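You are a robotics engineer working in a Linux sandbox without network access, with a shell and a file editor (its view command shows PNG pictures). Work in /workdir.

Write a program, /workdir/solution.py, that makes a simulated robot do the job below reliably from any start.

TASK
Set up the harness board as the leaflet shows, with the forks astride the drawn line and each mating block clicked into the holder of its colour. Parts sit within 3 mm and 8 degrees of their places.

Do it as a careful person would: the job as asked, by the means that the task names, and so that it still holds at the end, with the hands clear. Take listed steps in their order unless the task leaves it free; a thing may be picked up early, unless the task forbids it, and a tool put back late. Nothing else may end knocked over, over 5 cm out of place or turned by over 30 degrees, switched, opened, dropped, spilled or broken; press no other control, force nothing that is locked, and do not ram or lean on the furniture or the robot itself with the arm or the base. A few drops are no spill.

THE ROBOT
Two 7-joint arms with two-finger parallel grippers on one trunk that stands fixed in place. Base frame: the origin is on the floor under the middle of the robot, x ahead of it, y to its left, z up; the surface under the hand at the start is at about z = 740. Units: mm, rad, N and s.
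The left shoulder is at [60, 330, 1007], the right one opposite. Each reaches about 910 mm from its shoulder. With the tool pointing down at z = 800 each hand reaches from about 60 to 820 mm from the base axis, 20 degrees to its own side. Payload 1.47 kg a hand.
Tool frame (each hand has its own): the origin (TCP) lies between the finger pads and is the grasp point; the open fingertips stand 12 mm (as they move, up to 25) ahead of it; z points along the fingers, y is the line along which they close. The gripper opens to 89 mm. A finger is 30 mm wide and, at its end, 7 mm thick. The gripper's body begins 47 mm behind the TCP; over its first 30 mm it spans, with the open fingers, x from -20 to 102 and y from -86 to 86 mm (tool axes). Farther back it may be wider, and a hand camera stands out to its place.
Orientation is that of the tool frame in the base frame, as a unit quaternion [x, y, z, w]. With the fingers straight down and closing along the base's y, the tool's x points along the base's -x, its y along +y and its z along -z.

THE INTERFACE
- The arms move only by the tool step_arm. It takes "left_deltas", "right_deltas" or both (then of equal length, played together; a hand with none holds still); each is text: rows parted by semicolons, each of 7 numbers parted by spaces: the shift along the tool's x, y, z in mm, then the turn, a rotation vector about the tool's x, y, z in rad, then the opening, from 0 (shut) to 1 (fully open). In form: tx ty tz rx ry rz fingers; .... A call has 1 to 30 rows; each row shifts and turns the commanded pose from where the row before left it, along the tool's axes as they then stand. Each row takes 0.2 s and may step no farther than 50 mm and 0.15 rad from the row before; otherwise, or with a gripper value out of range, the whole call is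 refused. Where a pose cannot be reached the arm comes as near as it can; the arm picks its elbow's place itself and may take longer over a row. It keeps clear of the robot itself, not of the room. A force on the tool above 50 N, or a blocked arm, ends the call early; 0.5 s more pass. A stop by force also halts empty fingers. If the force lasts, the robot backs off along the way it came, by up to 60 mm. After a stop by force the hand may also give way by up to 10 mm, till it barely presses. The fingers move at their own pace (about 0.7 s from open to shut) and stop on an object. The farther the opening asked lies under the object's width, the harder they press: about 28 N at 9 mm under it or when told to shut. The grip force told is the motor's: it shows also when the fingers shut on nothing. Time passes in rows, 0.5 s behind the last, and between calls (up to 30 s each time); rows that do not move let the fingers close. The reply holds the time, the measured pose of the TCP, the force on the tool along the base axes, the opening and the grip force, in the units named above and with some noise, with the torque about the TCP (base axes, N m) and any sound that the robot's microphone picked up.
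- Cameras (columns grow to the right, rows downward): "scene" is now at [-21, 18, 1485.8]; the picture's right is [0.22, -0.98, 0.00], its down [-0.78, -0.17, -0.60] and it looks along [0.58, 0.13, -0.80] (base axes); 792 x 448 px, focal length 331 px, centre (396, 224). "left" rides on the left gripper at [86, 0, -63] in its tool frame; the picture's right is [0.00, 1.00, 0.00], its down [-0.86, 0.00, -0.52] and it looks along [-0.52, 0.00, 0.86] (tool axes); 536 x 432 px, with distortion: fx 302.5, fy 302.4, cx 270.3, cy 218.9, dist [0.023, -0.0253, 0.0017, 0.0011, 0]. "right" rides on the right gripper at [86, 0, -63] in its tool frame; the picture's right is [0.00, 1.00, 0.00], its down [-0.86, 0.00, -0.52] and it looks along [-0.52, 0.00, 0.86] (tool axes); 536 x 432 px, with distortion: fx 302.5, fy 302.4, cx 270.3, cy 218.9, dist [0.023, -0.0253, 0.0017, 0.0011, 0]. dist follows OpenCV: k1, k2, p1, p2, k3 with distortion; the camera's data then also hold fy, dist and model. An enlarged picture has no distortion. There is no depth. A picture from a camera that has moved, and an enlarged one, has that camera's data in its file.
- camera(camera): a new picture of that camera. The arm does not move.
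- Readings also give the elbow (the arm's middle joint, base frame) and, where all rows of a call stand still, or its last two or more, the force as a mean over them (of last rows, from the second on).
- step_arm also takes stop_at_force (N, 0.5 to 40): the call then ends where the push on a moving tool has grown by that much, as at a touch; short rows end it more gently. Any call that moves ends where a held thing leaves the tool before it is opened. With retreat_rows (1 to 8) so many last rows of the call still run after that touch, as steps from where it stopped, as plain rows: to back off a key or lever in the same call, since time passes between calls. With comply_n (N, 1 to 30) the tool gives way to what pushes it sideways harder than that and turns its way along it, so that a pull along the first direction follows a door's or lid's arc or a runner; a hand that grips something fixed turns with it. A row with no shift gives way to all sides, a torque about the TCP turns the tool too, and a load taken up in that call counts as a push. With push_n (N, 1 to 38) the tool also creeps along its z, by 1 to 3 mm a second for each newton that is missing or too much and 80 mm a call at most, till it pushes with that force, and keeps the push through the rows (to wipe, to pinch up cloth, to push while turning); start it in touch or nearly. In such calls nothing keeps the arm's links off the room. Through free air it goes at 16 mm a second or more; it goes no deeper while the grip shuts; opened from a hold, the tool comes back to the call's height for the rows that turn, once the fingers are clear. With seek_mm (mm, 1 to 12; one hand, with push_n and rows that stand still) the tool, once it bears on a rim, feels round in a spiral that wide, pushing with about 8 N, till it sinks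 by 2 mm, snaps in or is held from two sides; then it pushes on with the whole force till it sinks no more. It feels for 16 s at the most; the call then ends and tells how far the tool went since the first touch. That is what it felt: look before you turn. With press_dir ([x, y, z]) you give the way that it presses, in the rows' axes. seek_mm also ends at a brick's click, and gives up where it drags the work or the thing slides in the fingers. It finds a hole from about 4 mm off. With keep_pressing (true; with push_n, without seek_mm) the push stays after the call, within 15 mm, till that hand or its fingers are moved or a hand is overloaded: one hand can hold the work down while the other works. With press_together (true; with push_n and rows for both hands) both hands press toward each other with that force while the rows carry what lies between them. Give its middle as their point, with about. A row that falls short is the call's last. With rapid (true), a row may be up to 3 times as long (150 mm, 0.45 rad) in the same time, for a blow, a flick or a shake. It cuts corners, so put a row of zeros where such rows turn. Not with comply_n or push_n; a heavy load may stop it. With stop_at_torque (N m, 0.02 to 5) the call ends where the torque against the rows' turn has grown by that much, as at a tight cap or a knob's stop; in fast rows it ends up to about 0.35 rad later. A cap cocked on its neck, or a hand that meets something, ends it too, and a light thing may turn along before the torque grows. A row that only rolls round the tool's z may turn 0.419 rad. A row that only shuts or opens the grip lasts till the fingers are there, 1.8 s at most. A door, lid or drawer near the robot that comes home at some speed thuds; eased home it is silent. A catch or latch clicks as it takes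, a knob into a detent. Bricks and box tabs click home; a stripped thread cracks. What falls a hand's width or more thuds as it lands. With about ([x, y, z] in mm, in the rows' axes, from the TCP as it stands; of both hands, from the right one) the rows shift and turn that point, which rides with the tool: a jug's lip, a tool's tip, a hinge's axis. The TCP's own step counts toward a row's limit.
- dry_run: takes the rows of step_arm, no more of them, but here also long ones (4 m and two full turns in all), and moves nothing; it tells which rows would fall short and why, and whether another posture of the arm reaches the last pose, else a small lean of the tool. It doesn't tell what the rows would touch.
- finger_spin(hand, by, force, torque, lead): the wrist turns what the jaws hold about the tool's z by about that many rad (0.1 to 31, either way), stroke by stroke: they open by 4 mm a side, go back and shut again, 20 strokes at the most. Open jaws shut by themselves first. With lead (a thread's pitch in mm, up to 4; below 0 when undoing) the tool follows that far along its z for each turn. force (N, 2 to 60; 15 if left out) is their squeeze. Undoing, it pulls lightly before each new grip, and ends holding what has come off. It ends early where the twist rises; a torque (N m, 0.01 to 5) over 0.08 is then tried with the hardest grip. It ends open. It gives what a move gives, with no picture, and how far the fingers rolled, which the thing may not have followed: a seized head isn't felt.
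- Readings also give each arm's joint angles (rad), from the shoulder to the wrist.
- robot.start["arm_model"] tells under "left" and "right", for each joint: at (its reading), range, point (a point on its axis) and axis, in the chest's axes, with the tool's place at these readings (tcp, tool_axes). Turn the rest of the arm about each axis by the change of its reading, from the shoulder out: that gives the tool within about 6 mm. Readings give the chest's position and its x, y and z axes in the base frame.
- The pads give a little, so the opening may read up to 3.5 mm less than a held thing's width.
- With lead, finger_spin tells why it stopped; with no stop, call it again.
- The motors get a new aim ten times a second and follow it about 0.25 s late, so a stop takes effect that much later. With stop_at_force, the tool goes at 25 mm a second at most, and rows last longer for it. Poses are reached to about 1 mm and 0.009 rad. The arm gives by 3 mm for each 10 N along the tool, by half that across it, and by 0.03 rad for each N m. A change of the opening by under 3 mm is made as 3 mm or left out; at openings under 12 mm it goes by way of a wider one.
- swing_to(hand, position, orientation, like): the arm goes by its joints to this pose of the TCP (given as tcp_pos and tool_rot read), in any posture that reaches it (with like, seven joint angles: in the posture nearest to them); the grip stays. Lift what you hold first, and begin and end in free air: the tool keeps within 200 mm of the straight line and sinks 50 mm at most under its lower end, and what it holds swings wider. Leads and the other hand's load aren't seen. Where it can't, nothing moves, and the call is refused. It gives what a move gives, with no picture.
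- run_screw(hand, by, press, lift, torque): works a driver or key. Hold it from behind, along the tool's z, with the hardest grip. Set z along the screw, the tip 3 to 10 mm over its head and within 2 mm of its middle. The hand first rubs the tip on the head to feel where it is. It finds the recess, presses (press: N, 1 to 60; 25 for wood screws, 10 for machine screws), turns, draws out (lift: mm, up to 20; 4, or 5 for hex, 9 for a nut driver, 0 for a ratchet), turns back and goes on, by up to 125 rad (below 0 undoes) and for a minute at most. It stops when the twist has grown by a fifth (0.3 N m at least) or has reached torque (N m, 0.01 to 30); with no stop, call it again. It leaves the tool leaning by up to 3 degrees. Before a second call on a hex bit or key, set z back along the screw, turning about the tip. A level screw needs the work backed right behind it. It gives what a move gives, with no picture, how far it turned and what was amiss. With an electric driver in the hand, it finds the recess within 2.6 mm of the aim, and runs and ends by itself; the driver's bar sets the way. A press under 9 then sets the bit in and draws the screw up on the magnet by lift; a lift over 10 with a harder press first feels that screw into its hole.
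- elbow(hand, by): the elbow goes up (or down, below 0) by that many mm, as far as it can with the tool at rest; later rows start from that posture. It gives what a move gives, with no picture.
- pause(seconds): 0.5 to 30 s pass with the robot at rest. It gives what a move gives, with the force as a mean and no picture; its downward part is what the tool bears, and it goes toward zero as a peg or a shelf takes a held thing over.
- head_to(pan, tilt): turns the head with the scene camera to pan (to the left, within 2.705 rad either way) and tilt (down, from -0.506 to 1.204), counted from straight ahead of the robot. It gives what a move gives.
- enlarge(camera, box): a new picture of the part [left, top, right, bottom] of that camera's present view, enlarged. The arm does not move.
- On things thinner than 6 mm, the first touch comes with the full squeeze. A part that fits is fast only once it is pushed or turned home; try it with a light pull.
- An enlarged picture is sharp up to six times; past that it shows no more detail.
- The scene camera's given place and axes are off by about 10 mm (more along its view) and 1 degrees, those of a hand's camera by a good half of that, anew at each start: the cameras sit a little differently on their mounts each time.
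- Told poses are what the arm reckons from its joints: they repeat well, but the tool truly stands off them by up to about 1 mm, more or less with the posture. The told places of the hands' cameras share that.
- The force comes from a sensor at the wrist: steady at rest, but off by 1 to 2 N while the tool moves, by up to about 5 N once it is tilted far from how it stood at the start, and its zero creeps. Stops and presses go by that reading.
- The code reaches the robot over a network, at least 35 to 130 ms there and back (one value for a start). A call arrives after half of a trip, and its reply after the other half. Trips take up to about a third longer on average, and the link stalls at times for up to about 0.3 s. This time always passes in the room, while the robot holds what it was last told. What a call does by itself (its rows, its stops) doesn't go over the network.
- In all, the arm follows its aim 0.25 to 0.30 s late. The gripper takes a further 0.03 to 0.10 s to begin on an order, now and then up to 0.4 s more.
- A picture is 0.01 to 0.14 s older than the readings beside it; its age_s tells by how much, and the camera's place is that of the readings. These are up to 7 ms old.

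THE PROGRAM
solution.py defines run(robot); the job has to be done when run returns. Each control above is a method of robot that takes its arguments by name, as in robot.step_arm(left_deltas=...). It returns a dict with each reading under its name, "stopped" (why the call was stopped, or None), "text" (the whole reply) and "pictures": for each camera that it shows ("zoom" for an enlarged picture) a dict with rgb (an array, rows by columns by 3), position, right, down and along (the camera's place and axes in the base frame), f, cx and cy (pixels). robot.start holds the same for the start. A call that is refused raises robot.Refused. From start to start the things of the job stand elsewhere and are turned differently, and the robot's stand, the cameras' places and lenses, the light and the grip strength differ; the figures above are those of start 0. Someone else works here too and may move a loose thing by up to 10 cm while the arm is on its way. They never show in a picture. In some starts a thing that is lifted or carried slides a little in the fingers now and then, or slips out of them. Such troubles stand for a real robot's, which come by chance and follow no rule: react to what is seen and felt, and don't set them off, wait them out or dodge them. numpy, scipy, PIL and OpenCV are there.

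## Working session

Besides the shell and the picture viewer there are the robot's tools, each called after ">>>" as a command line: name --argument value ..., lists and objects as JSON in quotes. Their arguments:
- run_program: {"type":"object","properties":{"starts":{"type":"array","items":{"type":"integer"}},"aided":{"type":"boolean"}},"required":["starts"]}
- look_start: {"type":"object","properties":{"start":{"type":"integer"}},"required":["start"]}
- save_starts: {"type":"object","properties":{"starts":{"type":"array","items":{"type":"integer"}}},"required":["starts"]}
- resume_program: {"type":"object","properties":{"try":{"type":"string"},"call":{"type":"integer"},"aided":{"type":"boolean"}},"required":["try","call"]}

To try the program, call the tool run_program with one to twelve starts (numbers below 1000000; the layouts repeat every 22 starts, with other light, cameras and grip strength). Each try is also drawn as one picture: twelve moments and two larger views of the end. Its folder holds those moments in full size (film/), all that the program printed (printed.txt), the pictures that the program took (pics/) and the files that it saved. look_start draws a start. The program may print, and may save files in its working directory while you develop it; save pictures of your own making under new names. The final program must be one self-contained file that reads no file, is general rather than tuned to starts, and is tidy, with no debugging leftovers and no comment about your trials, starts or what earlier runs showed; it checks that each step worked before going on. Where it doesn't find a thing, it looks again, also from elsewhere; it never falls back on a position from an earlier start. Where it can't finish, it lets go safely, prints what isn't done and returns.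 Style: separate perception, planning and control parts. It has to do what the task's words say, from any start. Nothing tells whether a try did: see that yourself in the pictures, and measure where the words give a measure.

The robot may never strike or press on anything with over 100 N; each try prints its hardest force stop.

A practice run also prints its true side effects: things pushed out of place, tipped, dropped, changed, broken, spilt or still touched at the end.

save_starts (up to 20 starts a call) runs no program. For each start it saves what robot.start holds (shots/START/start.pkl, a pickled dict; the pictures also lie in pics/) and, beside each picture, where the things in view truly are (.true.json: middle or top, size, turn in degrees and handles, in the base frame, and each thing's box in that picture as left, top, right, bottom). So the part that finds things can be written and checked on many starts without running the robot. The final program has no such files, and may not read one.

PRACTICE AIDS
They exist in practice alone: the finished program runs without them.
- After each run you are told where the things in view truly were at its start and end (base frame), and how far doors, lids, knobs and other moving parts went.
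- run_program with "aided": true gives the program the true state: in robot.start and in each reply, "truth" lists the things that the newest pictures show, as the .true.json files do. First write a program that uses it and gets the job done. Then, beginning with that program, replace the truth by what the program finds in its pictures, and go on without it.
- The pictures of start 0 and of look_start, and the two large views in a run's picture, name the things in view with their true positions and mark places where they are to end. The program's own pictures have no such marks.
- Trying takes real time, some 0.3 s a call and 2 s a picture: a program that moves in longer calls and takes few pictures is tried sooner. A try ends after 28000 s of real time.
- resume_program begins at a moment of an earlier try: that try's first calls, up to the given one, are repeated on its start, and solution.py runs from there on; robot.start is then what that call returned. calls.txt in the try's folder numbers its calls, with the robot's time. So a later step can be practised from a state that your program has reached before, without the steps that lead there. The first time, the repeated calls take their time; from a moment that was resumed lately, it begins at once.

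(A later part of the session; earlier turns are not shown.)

```bash
cd /workdir && wc -l dev/src/*.py && cat dev/build.sh && cat dev/src/00_head.py dev/src/10_models.py
```

```text
  142 dev/src/00_head.py
  177 dev/src/10_models.py
   65 dev/src/15_kin.py
  294 dev/src/20_vision.py
   90 dev/src/22_board.py
  194 dev/src/24_parts.py
   94 dev/src/26_map.py
  140 dev/src/40_space.py
  201 dev/src/44_grasps.py
   59 dev/src/48_bench.py
  118 dev/src/60_control.py
 1574 total
#!/bin/bash
# usage: build.sh [extra files appended]; writes dev/lib.py always, solution.py with extras
cd /workdir
cat dev/src/*.py > dev/lib.py
if [ "$1" = "final" ]; then cp dev/lib.py solution.py; elif [ -n "$1" ]; then cat dev/lib.py "$@" > solution.py; fi
"""Set up the harness board: four posts, five forks, three holders, three mating blocks.

The file has these parts: geometry, models (parts, board, robot), perception,
planning, control and the job itself. Lengths are in mm and poses are 4x4
matrices; angles are in degrees, joint angles in radians.
"""
from dataclasses import dataclass, field
from functools import lru_cache
from itertools import combinations_with_replacement, product

import cv2
import numpy as np
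from scipy import fft
from scipy.optimize import least_squares
from scipy.spatial import ConvexHull
from scipy.spatial.transform import Rotation


# ======================================================================
# Geometry
# ======================================================================

def pose(rotation, position=(0, 0, 0)):
    matrix = np.eye(4)
    matrix[:3, :3] = rotation
    matrix[:3, 3] = position
    return matrix


def shift(x=0.0, y=0.0, z=0.0):
    return pose(np.eye(3), (x, y, z))


def turn(axis, degrees):
    return pose(Rotation.from_euler(axis, degrees, degrees=True).as_matrix())


def twist(vector):
    """Pose from a shift and a rotation vector in degrees."""
    return pose(Rotation.from_rotvec(vector[3:], degrees=True).as_matrix(), vector[:3])


def inverse(matrix):
    return np.linalg.inv(matrix)


def apply(matrix, points):
    """Points (n, 3) moved by a pose, or by each of an array of poses."""
    return points @ np.swapaxes(matrix[..., :3, :3], -1, -2) + matrix[..., None, :3, 3]


def apart(a, b):
    """Distance and angle between two poses."""
    cosine = (np.trace(a[:3, :3].T @ b[:3, :3]) - 1) / 2
    return np.linalg.norm(a[:3, 3] - b[:3, 3]), np.degrees(np.arccos(np.clip(cosine, -1, 1)))


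def unit(vectors):
    return vectors / (np.linalg.norm(vectors, axis=-1, keepdims=True) + 1e-12)


def box(x, y, z):
    """Corners of a box; a single number stands for a range about zero."""
    ranges = [r if isinstance(r, tuple) else (-r, r) for r in (x, y, z)]
    return np.array(list(product(*ranges)), float)


def bevelled(corners, size):
    """Corners of a box with all its edges cut back."""
    inward = np.sign(corners.mean(0) - corners) * size
    return np.vstack([corners + inward * (1 - axis) for axis in np.eye(3)])


def loft(*levels):
    """Corners of a convex solid from (half x, half y, z) rectangles."""
    return np.vstack([box(x, y, (z, z))[::2] for x, y, z in levels])


def lathe(*levels):
    """Corners of a convex round solid from (radius, z) circles."""
    angles = np.radians(np.arange(0, 360, 15))
    return np.vstack([np.c_[r * np.cos(angles), r * np.sin(angles), np.full(len(angles), z)]
                      for r, z in levels])


def along(start, end, spacing):
    """Evenly spread points on a segment, its ends left out."""
    count = max(1, int(round(np.linalg.norm(end - start) / spacing)))
    return start + (np.arange(count)[:, None] + 0.5) / count * (end - start)


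class Shape:
    """A union of convex pieces, with sample points on the edges that a camera can see.

    Openings are dark rectangles (x, y, z, half x, half y) in faces that look up.
    """

    def __init__(self, pieces, openings=(), spacing=1.5):
        self.pieces = pieces
        self.corners = np.vstack(pieces)
        self.middle = (self.corners.min(0) + self.corners.max(0)) / 2
        self.radius = np.linalg.norm(self.corners - self.middle, axis=1).max()
        hulls = [ConvexHull(piece) for piece in pieces]
        planes = [np.unique(hull.equations.round(5), axis=0) for hull in hulls]
        self.planes = np.array([np.resize(p, (max(map(len, planes)), 4)) for p in planes])
        edges = [edge for hull in hulls for edge in self._hull_edges(hull)]
        edges += [edge for opening in openings for edge in self._rim_edges(*opening)]
        samples = [along(edge[0], edge[1], spacing) for edge in edges]
        owner = np.repeat(np.arange(len(edges)), [len(s) for s in samples])
        start, end, self.face_a, self.face_b, self.outward, self.rim = (
            np.array(column)[owner] for column in zip(*edges))
        self.points = np.vstack(samples)
        self.tangents = unit(end - start)
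        self.lengths = np.linalg.norm(end - start, axis=1) / np.bincount(owner)[owner]
        self.sharp = (self.face_a * self.face_b).sum(1) < np.cos(np.radians(50))

    @staticmethod
    def _hull_edges(hull):
        for face, neighbours in enumerate(hull.neighbors):
            for corner, other in enumerate(neighbours):
                a, b = hull.equations[[face, other], :3]
                if other > face and a @ b < 0.9999:
                    start, end = hull.points[np.delete(hull.simplices[face], corner)]
                    yield start, end, a, b, unit(a + b), False

    @staticmethod
    def _rim_edges(x, y, z, half_x, half_y):
        up = np.array([0.0, 0.0, 1.0])
        for outward in np.array([[1.0, 0, 0], [-1, 0, 0], [0, 1, 0], [0, -1, 0]]):
            centre = (x, y, z) + outward * (half_x, half_y, 0)
            half = np.cross(up, outward) * (half_x - 0.8, half_y - 0.8, 0)
            yield centre - half, centre + half, up, up, outward, True

    def first_hit(self, eye, targets):
        """Where the rays from eye meet the shape (1 is at the target, inf is a miss)."""
        height = self.planes[..., :3] @ eye + self.planes[..., 3]
        slope = np.einsum('pkc,nc->npk', self.planes[..., :3], targets - eye, optimize=True)
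        slope[np.abs(slope) < 1e-9] = 1e-9
        crossing = -height / slope
        enter = np.where(slope < 0, crossing, -np.inf).max(2)
        leave = np.where(slope > 0, crossing, np.inf).min(2)
        return np.where(enter < leave, enter, np.inf).min(1)


# ======================================================================
# Models: the parts, the board, the leaflet's plan and the robot
# ======================================================================

TABLE_Z = 740.0
BOARD_Z = 760.0
PITCH = 40.0

UNSEEN, OTHER, TABLE, WOOD, RED, GREEN, BLUE, YELLOW, DARK, PALE, HAND = range(11)
COLOURS = {'red': RED, 'green': GREEN, 'blue': BLUE}


def peg(x=0.0):
    return loft((2.45, 2.45, 0), (3.82, 3.82, 2.2), (3.82, 3.82, 14)) + (x, 0, 0)


@dataclass(frozen=True, eq=False)
class Grip:
    """Two opposite faces that the pads may close on."""
    frame: np.ndarray   # midway between the faces, with y along the closing line
    width: float        # between the faces
    span: float         # of the whole part along the closing line
    half: tuple         # half the faces' extent along the frame's x and z


def side_grip(azimuth, width, span, half, low, high):
    return Grip(shift(z=(low + high) / 2) @ turn('z', azimuth - 90), width, span, (half, (high - low) / 2))


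@dataclass(frozen=True, eq=False)
class Kind:
    """A kind of part. Its frame has the origin at the tip of its peg or plug and z up."""
    name: str
    shape: Shape
    grips: tuple
    rests: tuple        # rotations in which it can rest: upright, lying, then the rare ones
    symmetry: int       # it fits again after this turn about z
    depth: float        # how far it sinks when it goes home
    round: bool = False


UPRIGHT, HEAD_DOWN = np.eye(4), turn('x', 180)

POST = Kind(
    'post',
    Shape([peg(), lathe((9.5, 14), (9.5, 18)), lathe((7, 18), (7, 55)),
           lathe((7, 55), (9.15, 57), (9.15, 60.8), (6, 61.8))]),
    tuple(side_grip(azimuth, 20, 20, 6, 45, 61) for azimuth in range(0, 180, 30)),
    (UPRIGHT, turn('x', 90), HEAD_DOWN), symmetry=90, depth=14, round=True)

FORK = Kind(
    'fork',
    Shape([peg()] + [bevelled(piece, 0.55) for piece in (
        box(8, 8, (14, 18)), box(6, 6, (16, 36)), box(13, 6, (34, 40)),
        box((-12.9, -9.1), 6, (38, 62)), box((9.1, 12.9), 6, (38, 62)))]),
    (side_grip(0, 26, 26, 6, 34, 62), side_grip(90, 12, 16, 13, 34, 62)),
    (UPRIGHT, turn('x', 92.6), turn('y', 76), HEAD_DOWN), symmetry=180, depth=14)

HOLDER = Kind(
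    'holder',
    Shape([peg(-20), peg(20), box(27.9, 12.9, (14, 29.9))], [(0, 0, 29.9, 12.35, 7.3)]),
    (side_grip(0, 56, 56, 13, 14, 30), side_grip(90, 26, 26, 16, 14, 30)),
    (UPRIGHT, turn('x', 90), turn('x', 53), turn('y', 90), HEAD_DOWN), symmetry=180, depth=14)

BLOCK = Kind(
    'block',
    Shape([loft((10.8, 5.8, 0), (12, 7, 1.8), (12, 7, 11)), box(13.8, 8.85, (10.9, 29.9))],
          [(x, 0, 29.9, 5, 5.5) for x in (-6.5, 6.5)]),
    (side_grip(0, 28, 28, 9, 11, 30), side_grip(90, 18, 18, 14, 11, 30),
     Grip(shift(z=15) @ turn('x', 90), 30, 30, (11, 6))),
    (UPRIGHT, turn('x', 90), turn('y', 90), HEAD_DOWN), symmetry=180, depth=11)

KINDS = (POST, FORK, HOLDER, BLOCK)


def resting(kind, rest, yaw, x, y, floor):
    """Pose of a part that rests on a floor with its middle over (x, y)."""
    turned = turn('z', yaw) @ rest
    middle = turned[:3, :3] @ kind.shape.middle
    return shift(x - middle[0], y - middle[1], floor - (kind.shape.corners @ turned[2, :3]).min()) @ turned


def hole(column, row):
    """Place in the board's frame, whose origin is in the middle of the top face.

    Columns count from the left and rows from the back, with the red stripe in front.
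    """
    return shift((column - 3) * PITCH, (2 - row) * PITCH)


BOARD_HALF = (146.0, 102.0)
STRIPE_WIDTH = 8.0
BOARD = Shape([box(*BOARD_HALF, (-20, 0))],
              [(*hole(c, r)[:3, 3], 4.0, 4.0) for c in range(7) for r in range(5)], spacing=2.2)


@dataclass(frozen=True, eq=False)
class Seat:
    """Where the leaflet wants a part: its pose in the board's frame."""
    kind: Kind
    colour: int
    pose: np.ndarray
    name: str


def leaflet_steps():
    """The leaflet's steps in their order, each a list of seats."""
    def seat(kind, colour, column, row, yaw, top=0, name=''):
        where = hole(column, row) @ shift(z=top - kind.depth) @ turn('z', yaw)
        return Seat(kind, colour, where, f'{name} {kind.name} at column {column}, row {row}'.strip())

    posts = [(0, 0, 0), (2, 0, 0), (2, 2, 0), (4, 2, 0)]
    forks = [(2, 1, 0), (4, 3, 0), (1, 2, 90), (3, 2, 90), (5, 1, 90)]
    holders = {'red': (0, 2.5, 90), 'blue': (6, 0.5, 90), 'green': (4.5, 4, 0)}
    return [[seat(POST, YELLOW, *place) for place in posts],
            [seat(FORK, DARK, *place) for place in forks],
            [seat(HOLDER, COLOURS[name], *place, 0, name) for name, place in holders.items()],
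            [seat(BLOCK, COLOURS[name], *place, 16, name) for name, place in holders.items()]]


SIDES = ('left', 'right')
SIGN = {'left': 1, 'right': -1}
FULL_OPENING = 89.0
POINTING_DOWN = turn('y', 180)


def tool_pose(position, heading=0.0, tilt=0.0):
    """Tool pointing down with its camera looking toward heading; tilt lifts the camera."""
    return shift(*position) @ turn('z', heading) @ POINTING_DOWN @ turn('y', tilt)


def fingertip(width):
    """How far the fingertips stand ahead of the tool point at this opening."""
    return np.sqrt(55 ** 2 - (width / 2 - 9) ** 2) - 29.7


def finger_pieces(width):
    """Boxes around the fingers and their links, in the tool frame."""
    tip, inner = fingertip(width), width / 2
    knuckle = min(inner + 53, 86)
    one = [box(16, (inner, inner + 7), (tip - 38, tip)),
           box(8, (inner, inner + 12), (tip - 38, tip - 10)),
           box(12, (inner, inner + 19), (tip - 50, tip - 38)),
           np.vstack([box(16, (inner, inner + 33), (tip - 50, tip - 50))[::2],
                      box(18, (inner, knuckle), (tip - 72, tip - 72))[::2]])]
    return one + [piece * (1, -1, 1) for piece in one]


def housing_pieces(width):
    """Boxes around the gripper's body, its camera and the wrist, in the tool frame."""
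    return [box(20, min(width / 2 + 53, 86), (-85, fingertip(width) - 72)),
            np.vstack([box((-23, 33), 50, (-47, -47))[::2], box((-36, 38), 55, (-85, -85))[::2]]),
            box((-38, 40), 55, (-150, -85)),
            box(44, 44, (-290, -150)),
            box((-57, -30), 16, (-120, -80)),
            box((30, 116), 16, (-98, -57))]


def surface_points(piece, spacing):
    """Points on the faces of a box given as eight corners in the order of box()."""
    corners = piece.reshape(2, 2, 2, 3)
    steps = []
    for axis in range(3):
        length = np.linalg.norm(np.diff(corners, axis=axis), axis=-1).max()
        steps.append(np.linspace(0, 1, int(np.ceil(length / spacing)) + 1))
    grid = np.array(list(product(*steps)))
    grid = grid[((grid == 0) | (grid == 1)).any(1)]
    u, v, w = (np.c_[1 - column, column] for column in grid.T)
    return np.einsum('ni,nj,nk,ijkc->nc', u, v, w, corners)


@lru_cache(maxsize=None)
def gripper_points(width):
    return np.vstack([surface_points(piece, 8) for piece in finger_pieces(width)]
                     + [surface_points(piece, 18) for piece in housing_pieces(width)])
```

```bash
cd /workdir && cat dev/src/15_kin.py dev/src/20_vision.py
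```

```text
SHOULDER = {side: np.array([60.0, 330.0 * SIGN[side], 1007.0]) for side in SIDES}
MIRROR = {'left': np.array([-1, 1, -1, 1, -1, 1, -1]), 'right': np.ones(7)}
JOINT_LOW = np.array([-3.054, -2.024, -3.054, -0.052, -3.054, -1.658, -3.054])
JOINT_HIGH = np.array([3.054, 2.059, 3.054, 3.159, 3.054, 3.106, 3.054])
UPPER_ARM = np.array([52.5, 0, 293.0])
FOREARM = np.array([-77.5, 0, 342.5])
WRIST_TO_TOOL = np.array([-76.0, 0, 246.8])


def forward(side, joints):
    """Tool poses, elbows and wrists for an array of joint angles."""
    q = np.atleast_2d(joints) * MIRROR[side]
    upper = Rotation.from_euler('ZYZ', q[:, :3])
    fore = upper * Rotation.from_euler('Y', q[:, 3:4])
    hand = fore * Rotation.from_euler('ZY', q[:, 4:6])
    elbow = SHOULDER[side] + upper.apply(UPPER_ARM)
    wrist = elbow + fore.apply(FOREARM)
    tools = np.tile(np.eye(4), (len(q), 1, 1))
    tools[:, :3, :3] = (hand * Rotation.from_euler('Z', q[:, 6:] + np.pi)).as_matrix()
    tools[:, :3, 3] = wrist + hand.apply(WRIST_TO_TOOL)
    return tools, elbow, wrist


def solve_arm(side, tools, spins):
    """Joint angles (tools, postures, 7) for given angles of the last joint; NaN where none.

    Also returns the cosine of the elbow's swivel away from straight up.
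    """
    def dot(a, b):
        return np.einsum('...c,...c->...', a, b)

    x, y, z, position = (tools[:, None, :3, column] for column in range(4))
    spins = np.tile(spins, 2)
    branch = np.repeat([1.0, -1.0], len(spins) // 2)
    cos, sin = np.cos(spins)[:, None], np.sin(spins)[:, None]
    hand_x, hand_y = sin * y - cos * x, -sin * x - cos * y
    wrist = position - SHOULDER[side] - WRIST_TO_TOOL[0] * hand_x - WRIST_TO_TOOL[2] * z
    upper, fore = np.linalg.norm(UPPER_ARM), np.linalg.norm(FOREARM)
    straight = np.arctan2(*UPPER_ARM[::2]) - np.arctan2(*FOREARM[::2])
    with np.errstate(invalid='ignore', divide='ignore'):
        q4 = straight + np.arccos((dot(wrist, wrist) - upper ** 2 - fore ** 2) / (2 * upper * fore))
        lead = np.arctan2(UPPER_ARM[0] + FOREARM[0] * np.cos(q4) + FOREARM[2] * np.sin(q4),
                          UPPER_ARM[2] - FOREARM[0] * np.sin(q4) + FOREARM[2] * np.cos(q4))
        line = unit(wrist)
        share = dot(line, hand_y)
        across = unit(hand_y - share[..., None] * line)
        k = -share / np.tan(q4 - lead) / np.sqrt(1 - share ** 2)
        down = k[..., None] * across + (branch * np.sqrt(1 - k ** 2))[..., None] * np.cross(line, across)
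    hinge = np.cross(line, down)
    upper_x = np.cos(lead)[..., None] * down + np.sin(lead)[..., None] * line
    upper_z = np.cos(lead)[..., None] * line - np.sin(lead)[..., None] * down
    fore_x = np.cos(q4)[..., None] * upper_x - np.sin(q4)[..., None] * upper_z
    fore_z = np.sin(q4)[..., None] * upper_x + np.cos(q4)[..., None] * upper_z
    flip = np.sign(-upper_x[..., 2])
    joints = np.stack([
        np.arctan2(flip * upper_z[..., 1], flip * upper_z[..., 0]),
        flip * np.arccos(np.clip(upper_z[..., 2], -1, 1)),
        np.arctan2(flip * hinge[..., 2], -flip * upper_x[..., 2]),
        q4,
        np.arctan2(-dot(fore_x, hand_y), dot(hinge, hand_y)),
        np.arctan2(-dot(fore_z, hand_x), dot(fore_z, z)),
        np.broadcast_to(spins, q4.shape)], -1)
    return joints * MIRROR[side], -down[..., 2] / np.sqrt(1 - line[..., 2] ** 2)


# ======================================================================
# Perception: pictures, colour classes and model fitting
# ======================================================================

@dataclass(eq=False)
class Camera:
    """One camera: its mount on the tool, that mount's error and the table's colour in it."""
    name: str
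    mount: np.ndarray = None
    correction: np.ndarray = field(default_factory=lambda: np.eye(4))
    table_colour: np.ndarray = None


def commonest_green(log_colours):
    """The most frequent greenish colour, which is that of the table."""
    tints = log_colours[:, ::2] - log_colours[:, 1:2]
    greenish = (tints.mean(1) < -0.1) & (log_colours[:, 1] > 4)
    counts, reds, blues = np.histogram2d(*tints[greenish].T, bins=50, range=[(-1.2, 0.3)] * 2)
    red, blue = np.unravel_index(cv2.blur(counts, (3, 3)).argmax(), counts.shape)
    alike = greenish & (np.abs(tints - (reds[red], blues[blue])) < 0.08).all(1)
    return np.median(log_colours[alike], axis=0)


class View:
    """One picture, free of distortion, with its pixels sorted into colour classes."""

    def __init__(self, camera, picture, tool=None, width=None):
        self.camera, self.tool, self.width = camera, tool, width
        f, cx, cy = picture['f'], picture['cx'], picture['cy']
        self.f = f
        self.matrix = np.array([[f, 0, cx - 0.5], [0, f, cy - 0.5], [0, 0, 1]])
        axes = np.array([picture['right'], picture['down'], picture['along']]).T
        self.told = pose(Rotation.from_matrix(axes).as_matrix(), picture['position'])
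        if tool is not None:
            if camera.mount is None:
                camera.mount = inverse(tool) @ self.told
            self.told = tool @ camera.mount
        rgb = np.ascontiguousarray(picture['rgb'])
        seen = np.full(rgb.shape[:2], 255, np.uint8)
        if 'dist' in picture:
            rgb, seen = (cv2.undistort(image, self.matrix, np.array(picture['dist'], float))
                         for image in (rgb, seen))
        self.image = cv2.GaussianBlur(rgb.astype(np.float32), (0, 0), 0.8)
        self.classes = np.where(seen == 255, self._classify(), np.uint8(UNSEEN))
        self.labels = self.classes
        self.mark_fingers()

    @property
    def pose(self):
        return self.told @ self.camera.correction

    @property
    def eye(self):
        return self.pose[:3, 3]

    def _classify(self):
        log = np.log(self.image + 4)
        if self.camera.table_colour is None:
            self.camera.table_colour = commonest_green(log.reshape(-1, 3))
        log = log - self.camera.table_colour
        red, blue = log[..., 0] - log[..., 1], log[..., 2] - log[..., 1]
        table_tint = (red > -0.28) & (red < 0.09) & (np.abs(blue) < 0.16)
        wood_tint = (red > 0.27) & (red < 0.85) & (blue < 0.02) & (blue > -0.62)
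        ground = np.r_[log[..., 1][table_tint], log[..., 1][wood_tint] - 0.1, 0]
        light = self.light = log[..., 1] - np.clip(np.percentile(ground, 65), -0.5, 0.5)
        classes = [
            (RED, (red > 0.85) & (blue > -0.4 * red + 0.1)),
            (GREEN, (red < -0.28) & (blue < 0.05)),
            (BLUE, (blue > 0.45) & (red < 0.1)),
            (YELLOW, (blue < -0.62) & (red > 0.1) & (red < 0.6) & (light > -1.4)),
            (DARK, (light < -1.0) & (red < 0.5)),
            (TABLE, table_tint),
            (DARK, (light < -0.55) & (red < 0.45) & (blue > -0.08)),
            (WOOD, (red > 0.27) & (blue < 0.02)),
            (PALE, light > -0.1)]
        return np.select([mask for _, mask in classes], [label for label, _ in classes], OTHER).astype(np.uint8)

    def mark_fingers(self):
        """Label the pixels of the hand's own fingers."""
        if self.tool is None:
            return
        grown = [p + 1.2 * np.sign(p - p.mean(0)) for p in finger_pieces(self.width)]
        fingers = self.silhouette(grown, self.tool)
        coloured = (self.classes >= RED) & (self.classes <= YELLOW)
        self.labels = np.where(fingers & ~coloured, np.uint8(HAND), self.classes)

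    def evidence(self, colour, window=np.s_[:]):
        """For each pixel, how much it speaks for (up to 1) or against a thing of this colour."""
        weights = np.zeros(HAND + 1, np.float32)
        weights[[TABLE, WOOD, PALE, colour]] = -1, -0.7, -0.7, 1
        labels = self.labels[window]
        if colour != DARK:
            return weights[labels]
        blurred = np.clip((-0.42 - self.light[window]) / 0.25, -1, 0.6).astype(np.float32)
        return np.where(labels == TABLE, blurred, weights[labels])

    def project(self, points, where=np.eye(4)):
        """Pixels and depths of points given in the frame of pose where."""
        local = apply(inverse(self.pose) @ where, points)
        depth = np.maximum(local[:, 2], 1.0)
        return local[:, :2] / depth[:, None] * self.f + self.matrix[:2, 2], depth

    def contains(self, pixels, margin=0):
        height, width = self.labels.shape
        return ((pixels >= margin) & (pixels <= (width - 1 - margin, height - 1 - margin))).all(-1)

    def labels_at(self, pixels):
        inside = self.contains(pixels)
        column, row = np.moveaxis(np.rint(pixels * inside[..., None]).astype(int), -1, 0)
        return np.where(inside, self.labels[row, column], UNSEEN)

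    def silhouette(self, pieces, where):
        return fill_hulls(self.labels.shape, [self.project(piece, where)[0] for piece in pieces]) > 0

    def on_plane(self, image, grid, z):
        """An image of this view laid onto a level plane, as the cells of a grid."""
        plane = np.array([[0, grid.cell, grid.origin[0]], [grid.cell, 0, grid.origin[1]],
                          [0, 0, z], [0, 0, 1]])
        homography = self.matrix @ (inverse(self.pose) @ plane)[:3]
        blend = cv2.INTER_NEAREST if image.dtype == np.uint8 else cv2.INTER_LINEAR
        flat = cv2.warpPerspective(image, homography, grid.size[::-1],
                                   flags=blend | cv2.WARP_INVERSE_MAP)
        rows, columns = np.ogrid[:grid.size[0], :grid.size[1]]
        flat[homography[2, 0] * columns + homography[2, 1] * rows + homography[2, 2] <= 0] = 0
        return flat


class Grid:
    """Square cells over a level area; rows run along x and columns along y."""

    def __init__(self, low, high, cell):
        self.origin, self.cell = np.array(low, float), cell
        self.size = tuple(int(n) + 1 for n in (np.array(high) - low) / cell)

    def pixels(self, points):
        return (points[..., :2] - self.origin)[..., ::-1] / self.cell

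    def place(self, row, column):
        return self.origin + self.cell * np.stack([row, column], -1)

    def index(self, points):
        cells = np.rint((points[..., :2] - self.origin) / self.cell).astype(np.int32)
        return np.clip(cells[..., 0], 0, self.size[0] - 1), np.clip(cells[..., 1], 0, self.size[1] - 1)


def fill_hulls(size, point_sets):
    mask = np.zeros(size, np.uint8)
    for pixels in point_sets:
        corners = np.rint(np.clip(pixels, -4000, 4000) * 16).astype(np.int32)
        cv2.fillConvexPoly(mask, cv2.convexHull(corners), 1, shift=4)
    return mask


@dataclass
class Edges:
    """Model edge points and where a view shows them, measured across each edge."""
    view: View
    points: np.ndarray
    normals: np.ndarray
    found: np.ndarray       # pixel position along the normal
    scale: np.ndarray       # pixels per mm
    lengths: np.ndarray
    outline: np.ndarray     # which of them lie against the background
    expected: float         # length of outline that the view should show

    def misses(self, where):
        """How far, in mm, the shown edges lie from the model's at this pose."""
        pixels, _ = self.view.project(self.points, where)
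        return (self.found - (pixels * self.normals).sum(1)) / self.scale

    def near(self, where, limit):
        good = np.abs(self.misses(where)) < limit
        return Edges(self.view, self.points[good], self.normals[good], self.found[good],
                     self.scale[good], self.lengths[good], self.outline[good], self.expected)


def find_edges(shape, colour, view, where, reach, blind=None):
    """Search the picture for the visible edges of a shape, up to reach mm to either side."""
    eye = apply(inverse(where), view.eye[None])[0]
    sight = eye - shape.points
    front_a, front_b = (shape.face_a * sight).sum(1) > 0, (shape.face_b * sight).sum(1) > 0
    chosen = (front_a != front_b) | (front_a & front_b & (shape.sharp | shape.rim))
    pixels, depth = view.project(shape.points, where)
    chosen &= view.contains(pixels, 3) & (np.abs((shape.tangents * unit(sight)).sum(1)) < 0.97)
    if shape is BOARD:
        chosen &= shape.rim
    index = np.flatnonzero(chosen)
    points, sight = shape.points[index], sight[index]
    across = unit(np.cross(shape.tangents[index], sight))
    across *= np.sign((across * shape.outward[index]).sum(1, keepdims=True))
    hit = shape.first_hit(eye, points + 0.3 * across)
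    keep = (hit > 1 - 1.0 / depth[index]) | shape.rim[index]
    if blind is not None:
        column, row = np.rint(pixels[index]).astype(int).T
        keep &= ~blind[row, column]
    keep &= ~np.isin(view.labels_at(pixels[index]), (UNSEEN, HAND))
    index, points, across = index[keep], points[keep], across[keep]
    rim = shape.rim[index]
    outline = np.isinf(hit[keep]) & ~rim
    pixels, scale = pixels[index], view.f / depth[index]
    tangents = unit(view.project(points + 0.1 * shape.tangents[index], where)[0] - pixels)
    normals = np.c_[-tangents[:, 1], tangents[:, 0]]
    outside = view.project(points + 0.1 * across, where)[0] - pixels
    normals *= np.sign((normals * outside).sum(1, keepdims=True))
    offsets, good = strongest_steps(view, colour, pixels, normals, np.maximum(reach * scale, 2.5),
                                    outline, rim)
    counted = rim if shape is BOARD else outline
    lengths = shape.lengths[index]
    return Edges(view, points[good], normals[good], ((pixels * normals).sum(1) + offsets)[good],
                 scale[good], lengths[good], counted[good], lengths[counted].sum())


# For each colour, the mix of log red, green and blue that sets it off from its surroundings.
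TRAITS = {RED: (1, -1, 0), GREEN: (-0.8, 1, -0.2), BLUE: (-0.5, -0.5, 1), YELLOW: (0.3, 0.7, -1),
          DARK: (-0.3, -0.4, -0.3), WOOD: (1, -1, 0)}


def strongest_steps(view, colour, pixels, normals, reach, outline, rim):
    """Offset of the likeliest step in the picture along each normal, and whether there is one."""
    if not len(pixels):
        return np.zeros(0), np.zeros(0, bool)
    half = 12
    step = reach / half
    offsets = np.arange(-half - 1, half + 2) * step[:, None]
    line = pixels[:, None] + offsets[..., None] * normals[:, None]
    gap = np.maximum(step, 1.0)[:, None, None] * normals[:, None]
    inner, outer = (cv2.remap(view.image, spot.astype(np.float32), None, cv2.INTER_LINEAR,
                              borderMode=cv2.BORDER_REPLICATE) for spot in (line - gap, line + gap))
    change = np.linalg.norm(outer - inner, axis=2)
    contrast = change / (np.linalg.norm(outer + inner, axis=2) / 2 + 25)
    margin = (np.maximum(step, 1.0) + 1.5)[:, None, None] * normals[:, None]
    within, beyond = view.labels_at(line - margin), view.labels_at(line + margin)
    fading = np.log((inner + 4) / (outer + 4)) @ TRAITS[colour] > 0.1
    starts, goes_on = within == colour, beyond == colour
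    plausible = np.select(
        [rim[:, None], outline[:, None]],
        [goes_on & (outer.sum(2) > inner.sum(2)),
         (beyond != UNSEEN) * np.select([starts & ~goes_on, fading, starts & (colour != DARK)], [1, 0.4, 0.25], 0)],
        starts & goes_on)
    peak = (change[:, 1:-1] >= change[:, :-2]) & (change[:, 1:-1] >= change[:, 2:])
    score = (contrast * plausible)[:, 1:-1] * peak
    score *= (contrast[:, 1:-1] > 0.06) * np.exp(-0.7 * np.linspace(-1, 1, 2 * half + 1) ** 2)
    rows, best = np.arange(len(pixels)), score.argmax(1) + 1
    before, top, after = (change[rows, best + k] for k in (-1, 0, 1))
    fine = 0.5 * (before - after) / np.minimum(before - 2 * top + after, -1e-6)
    return offsets[rows, best] + np.clip(fine, -0.5, 0.5) * step, score.max(1) > 0


@dataclass
class Fit:
    pose: np.ndarray
    support: float      # share of the expected outline that the pictures bear out
    seen: float         # length of that outline
    edges: list


def fit_shape(shape, colour, views, start, doubt, frame=None, reach=3.0, noise=0.15, blind=None):
    """Move a shape until its edges lie on those in the views.

    Doubt holds the standard deviations of the start, as three shifts and three
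    turns in the given frame (by default level, at the shape's middle).
    """
    if frame is None:
        frame = shift(*apply(start, shape.middle[None])[0])
    doubt = np.array(doubt, float)
    into, local = frame, inverse(frame) @ start
    motion = np.zeros(6)
    final = max(0.6, 2.5 * noise)
    for span in np.r_[np.geomspace(max(reach, final), final, 5), final]:
        where = into @ twist(motion) @ local
        edges = [find_edges(shape, colour, view, where, span, blind) for view in views]
        sigma = np.concatenate([np.hypot(noise, 0.4 / e.scale) for e in edges])
        weight = np.concatenate([e.lengths * np.where(e.outline, 1, 0.4) for e in edges]) / 5 / sigma ** 2
        misses = stacked_misses(edges, where)
        slopes = np.array([(misses - stacked_misses(edges, into @ twist(motion + d) @ local)) / 0.01
                           for d in 0.01 * np.eye(6)]).T
        step = np.zeros(6)
        for tolerance in (1.0, 0.5, 0.3, 0.2):
            left = (misses - slopes @ step) / np.maximum(span * tolerance, sigma)
            weighted = slopes.T * (weight / (1 + left ** 2) ** 2)
            step = np.linalg.solve(weighted @ slopes + np.diag(doubt ** -2),
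                                   weighted @ misses - motion / doubt ** 2)
        motion += step
    where = into @ twist(motion) @ local
    borne = sum(e.lengths[e.outline & (np.abs(e.misses(where)) < np.maximum(final, 1.5 / e.scale))].sum()
                for e in edges)
    seen = sum(e.expected for e in edges)
    return Fit(where, borne / max(seen, 1e-6), seen, edges)


def stacked_misses(edges, where):
    return np.concatenate([e.misses(where) for e in edges])
```

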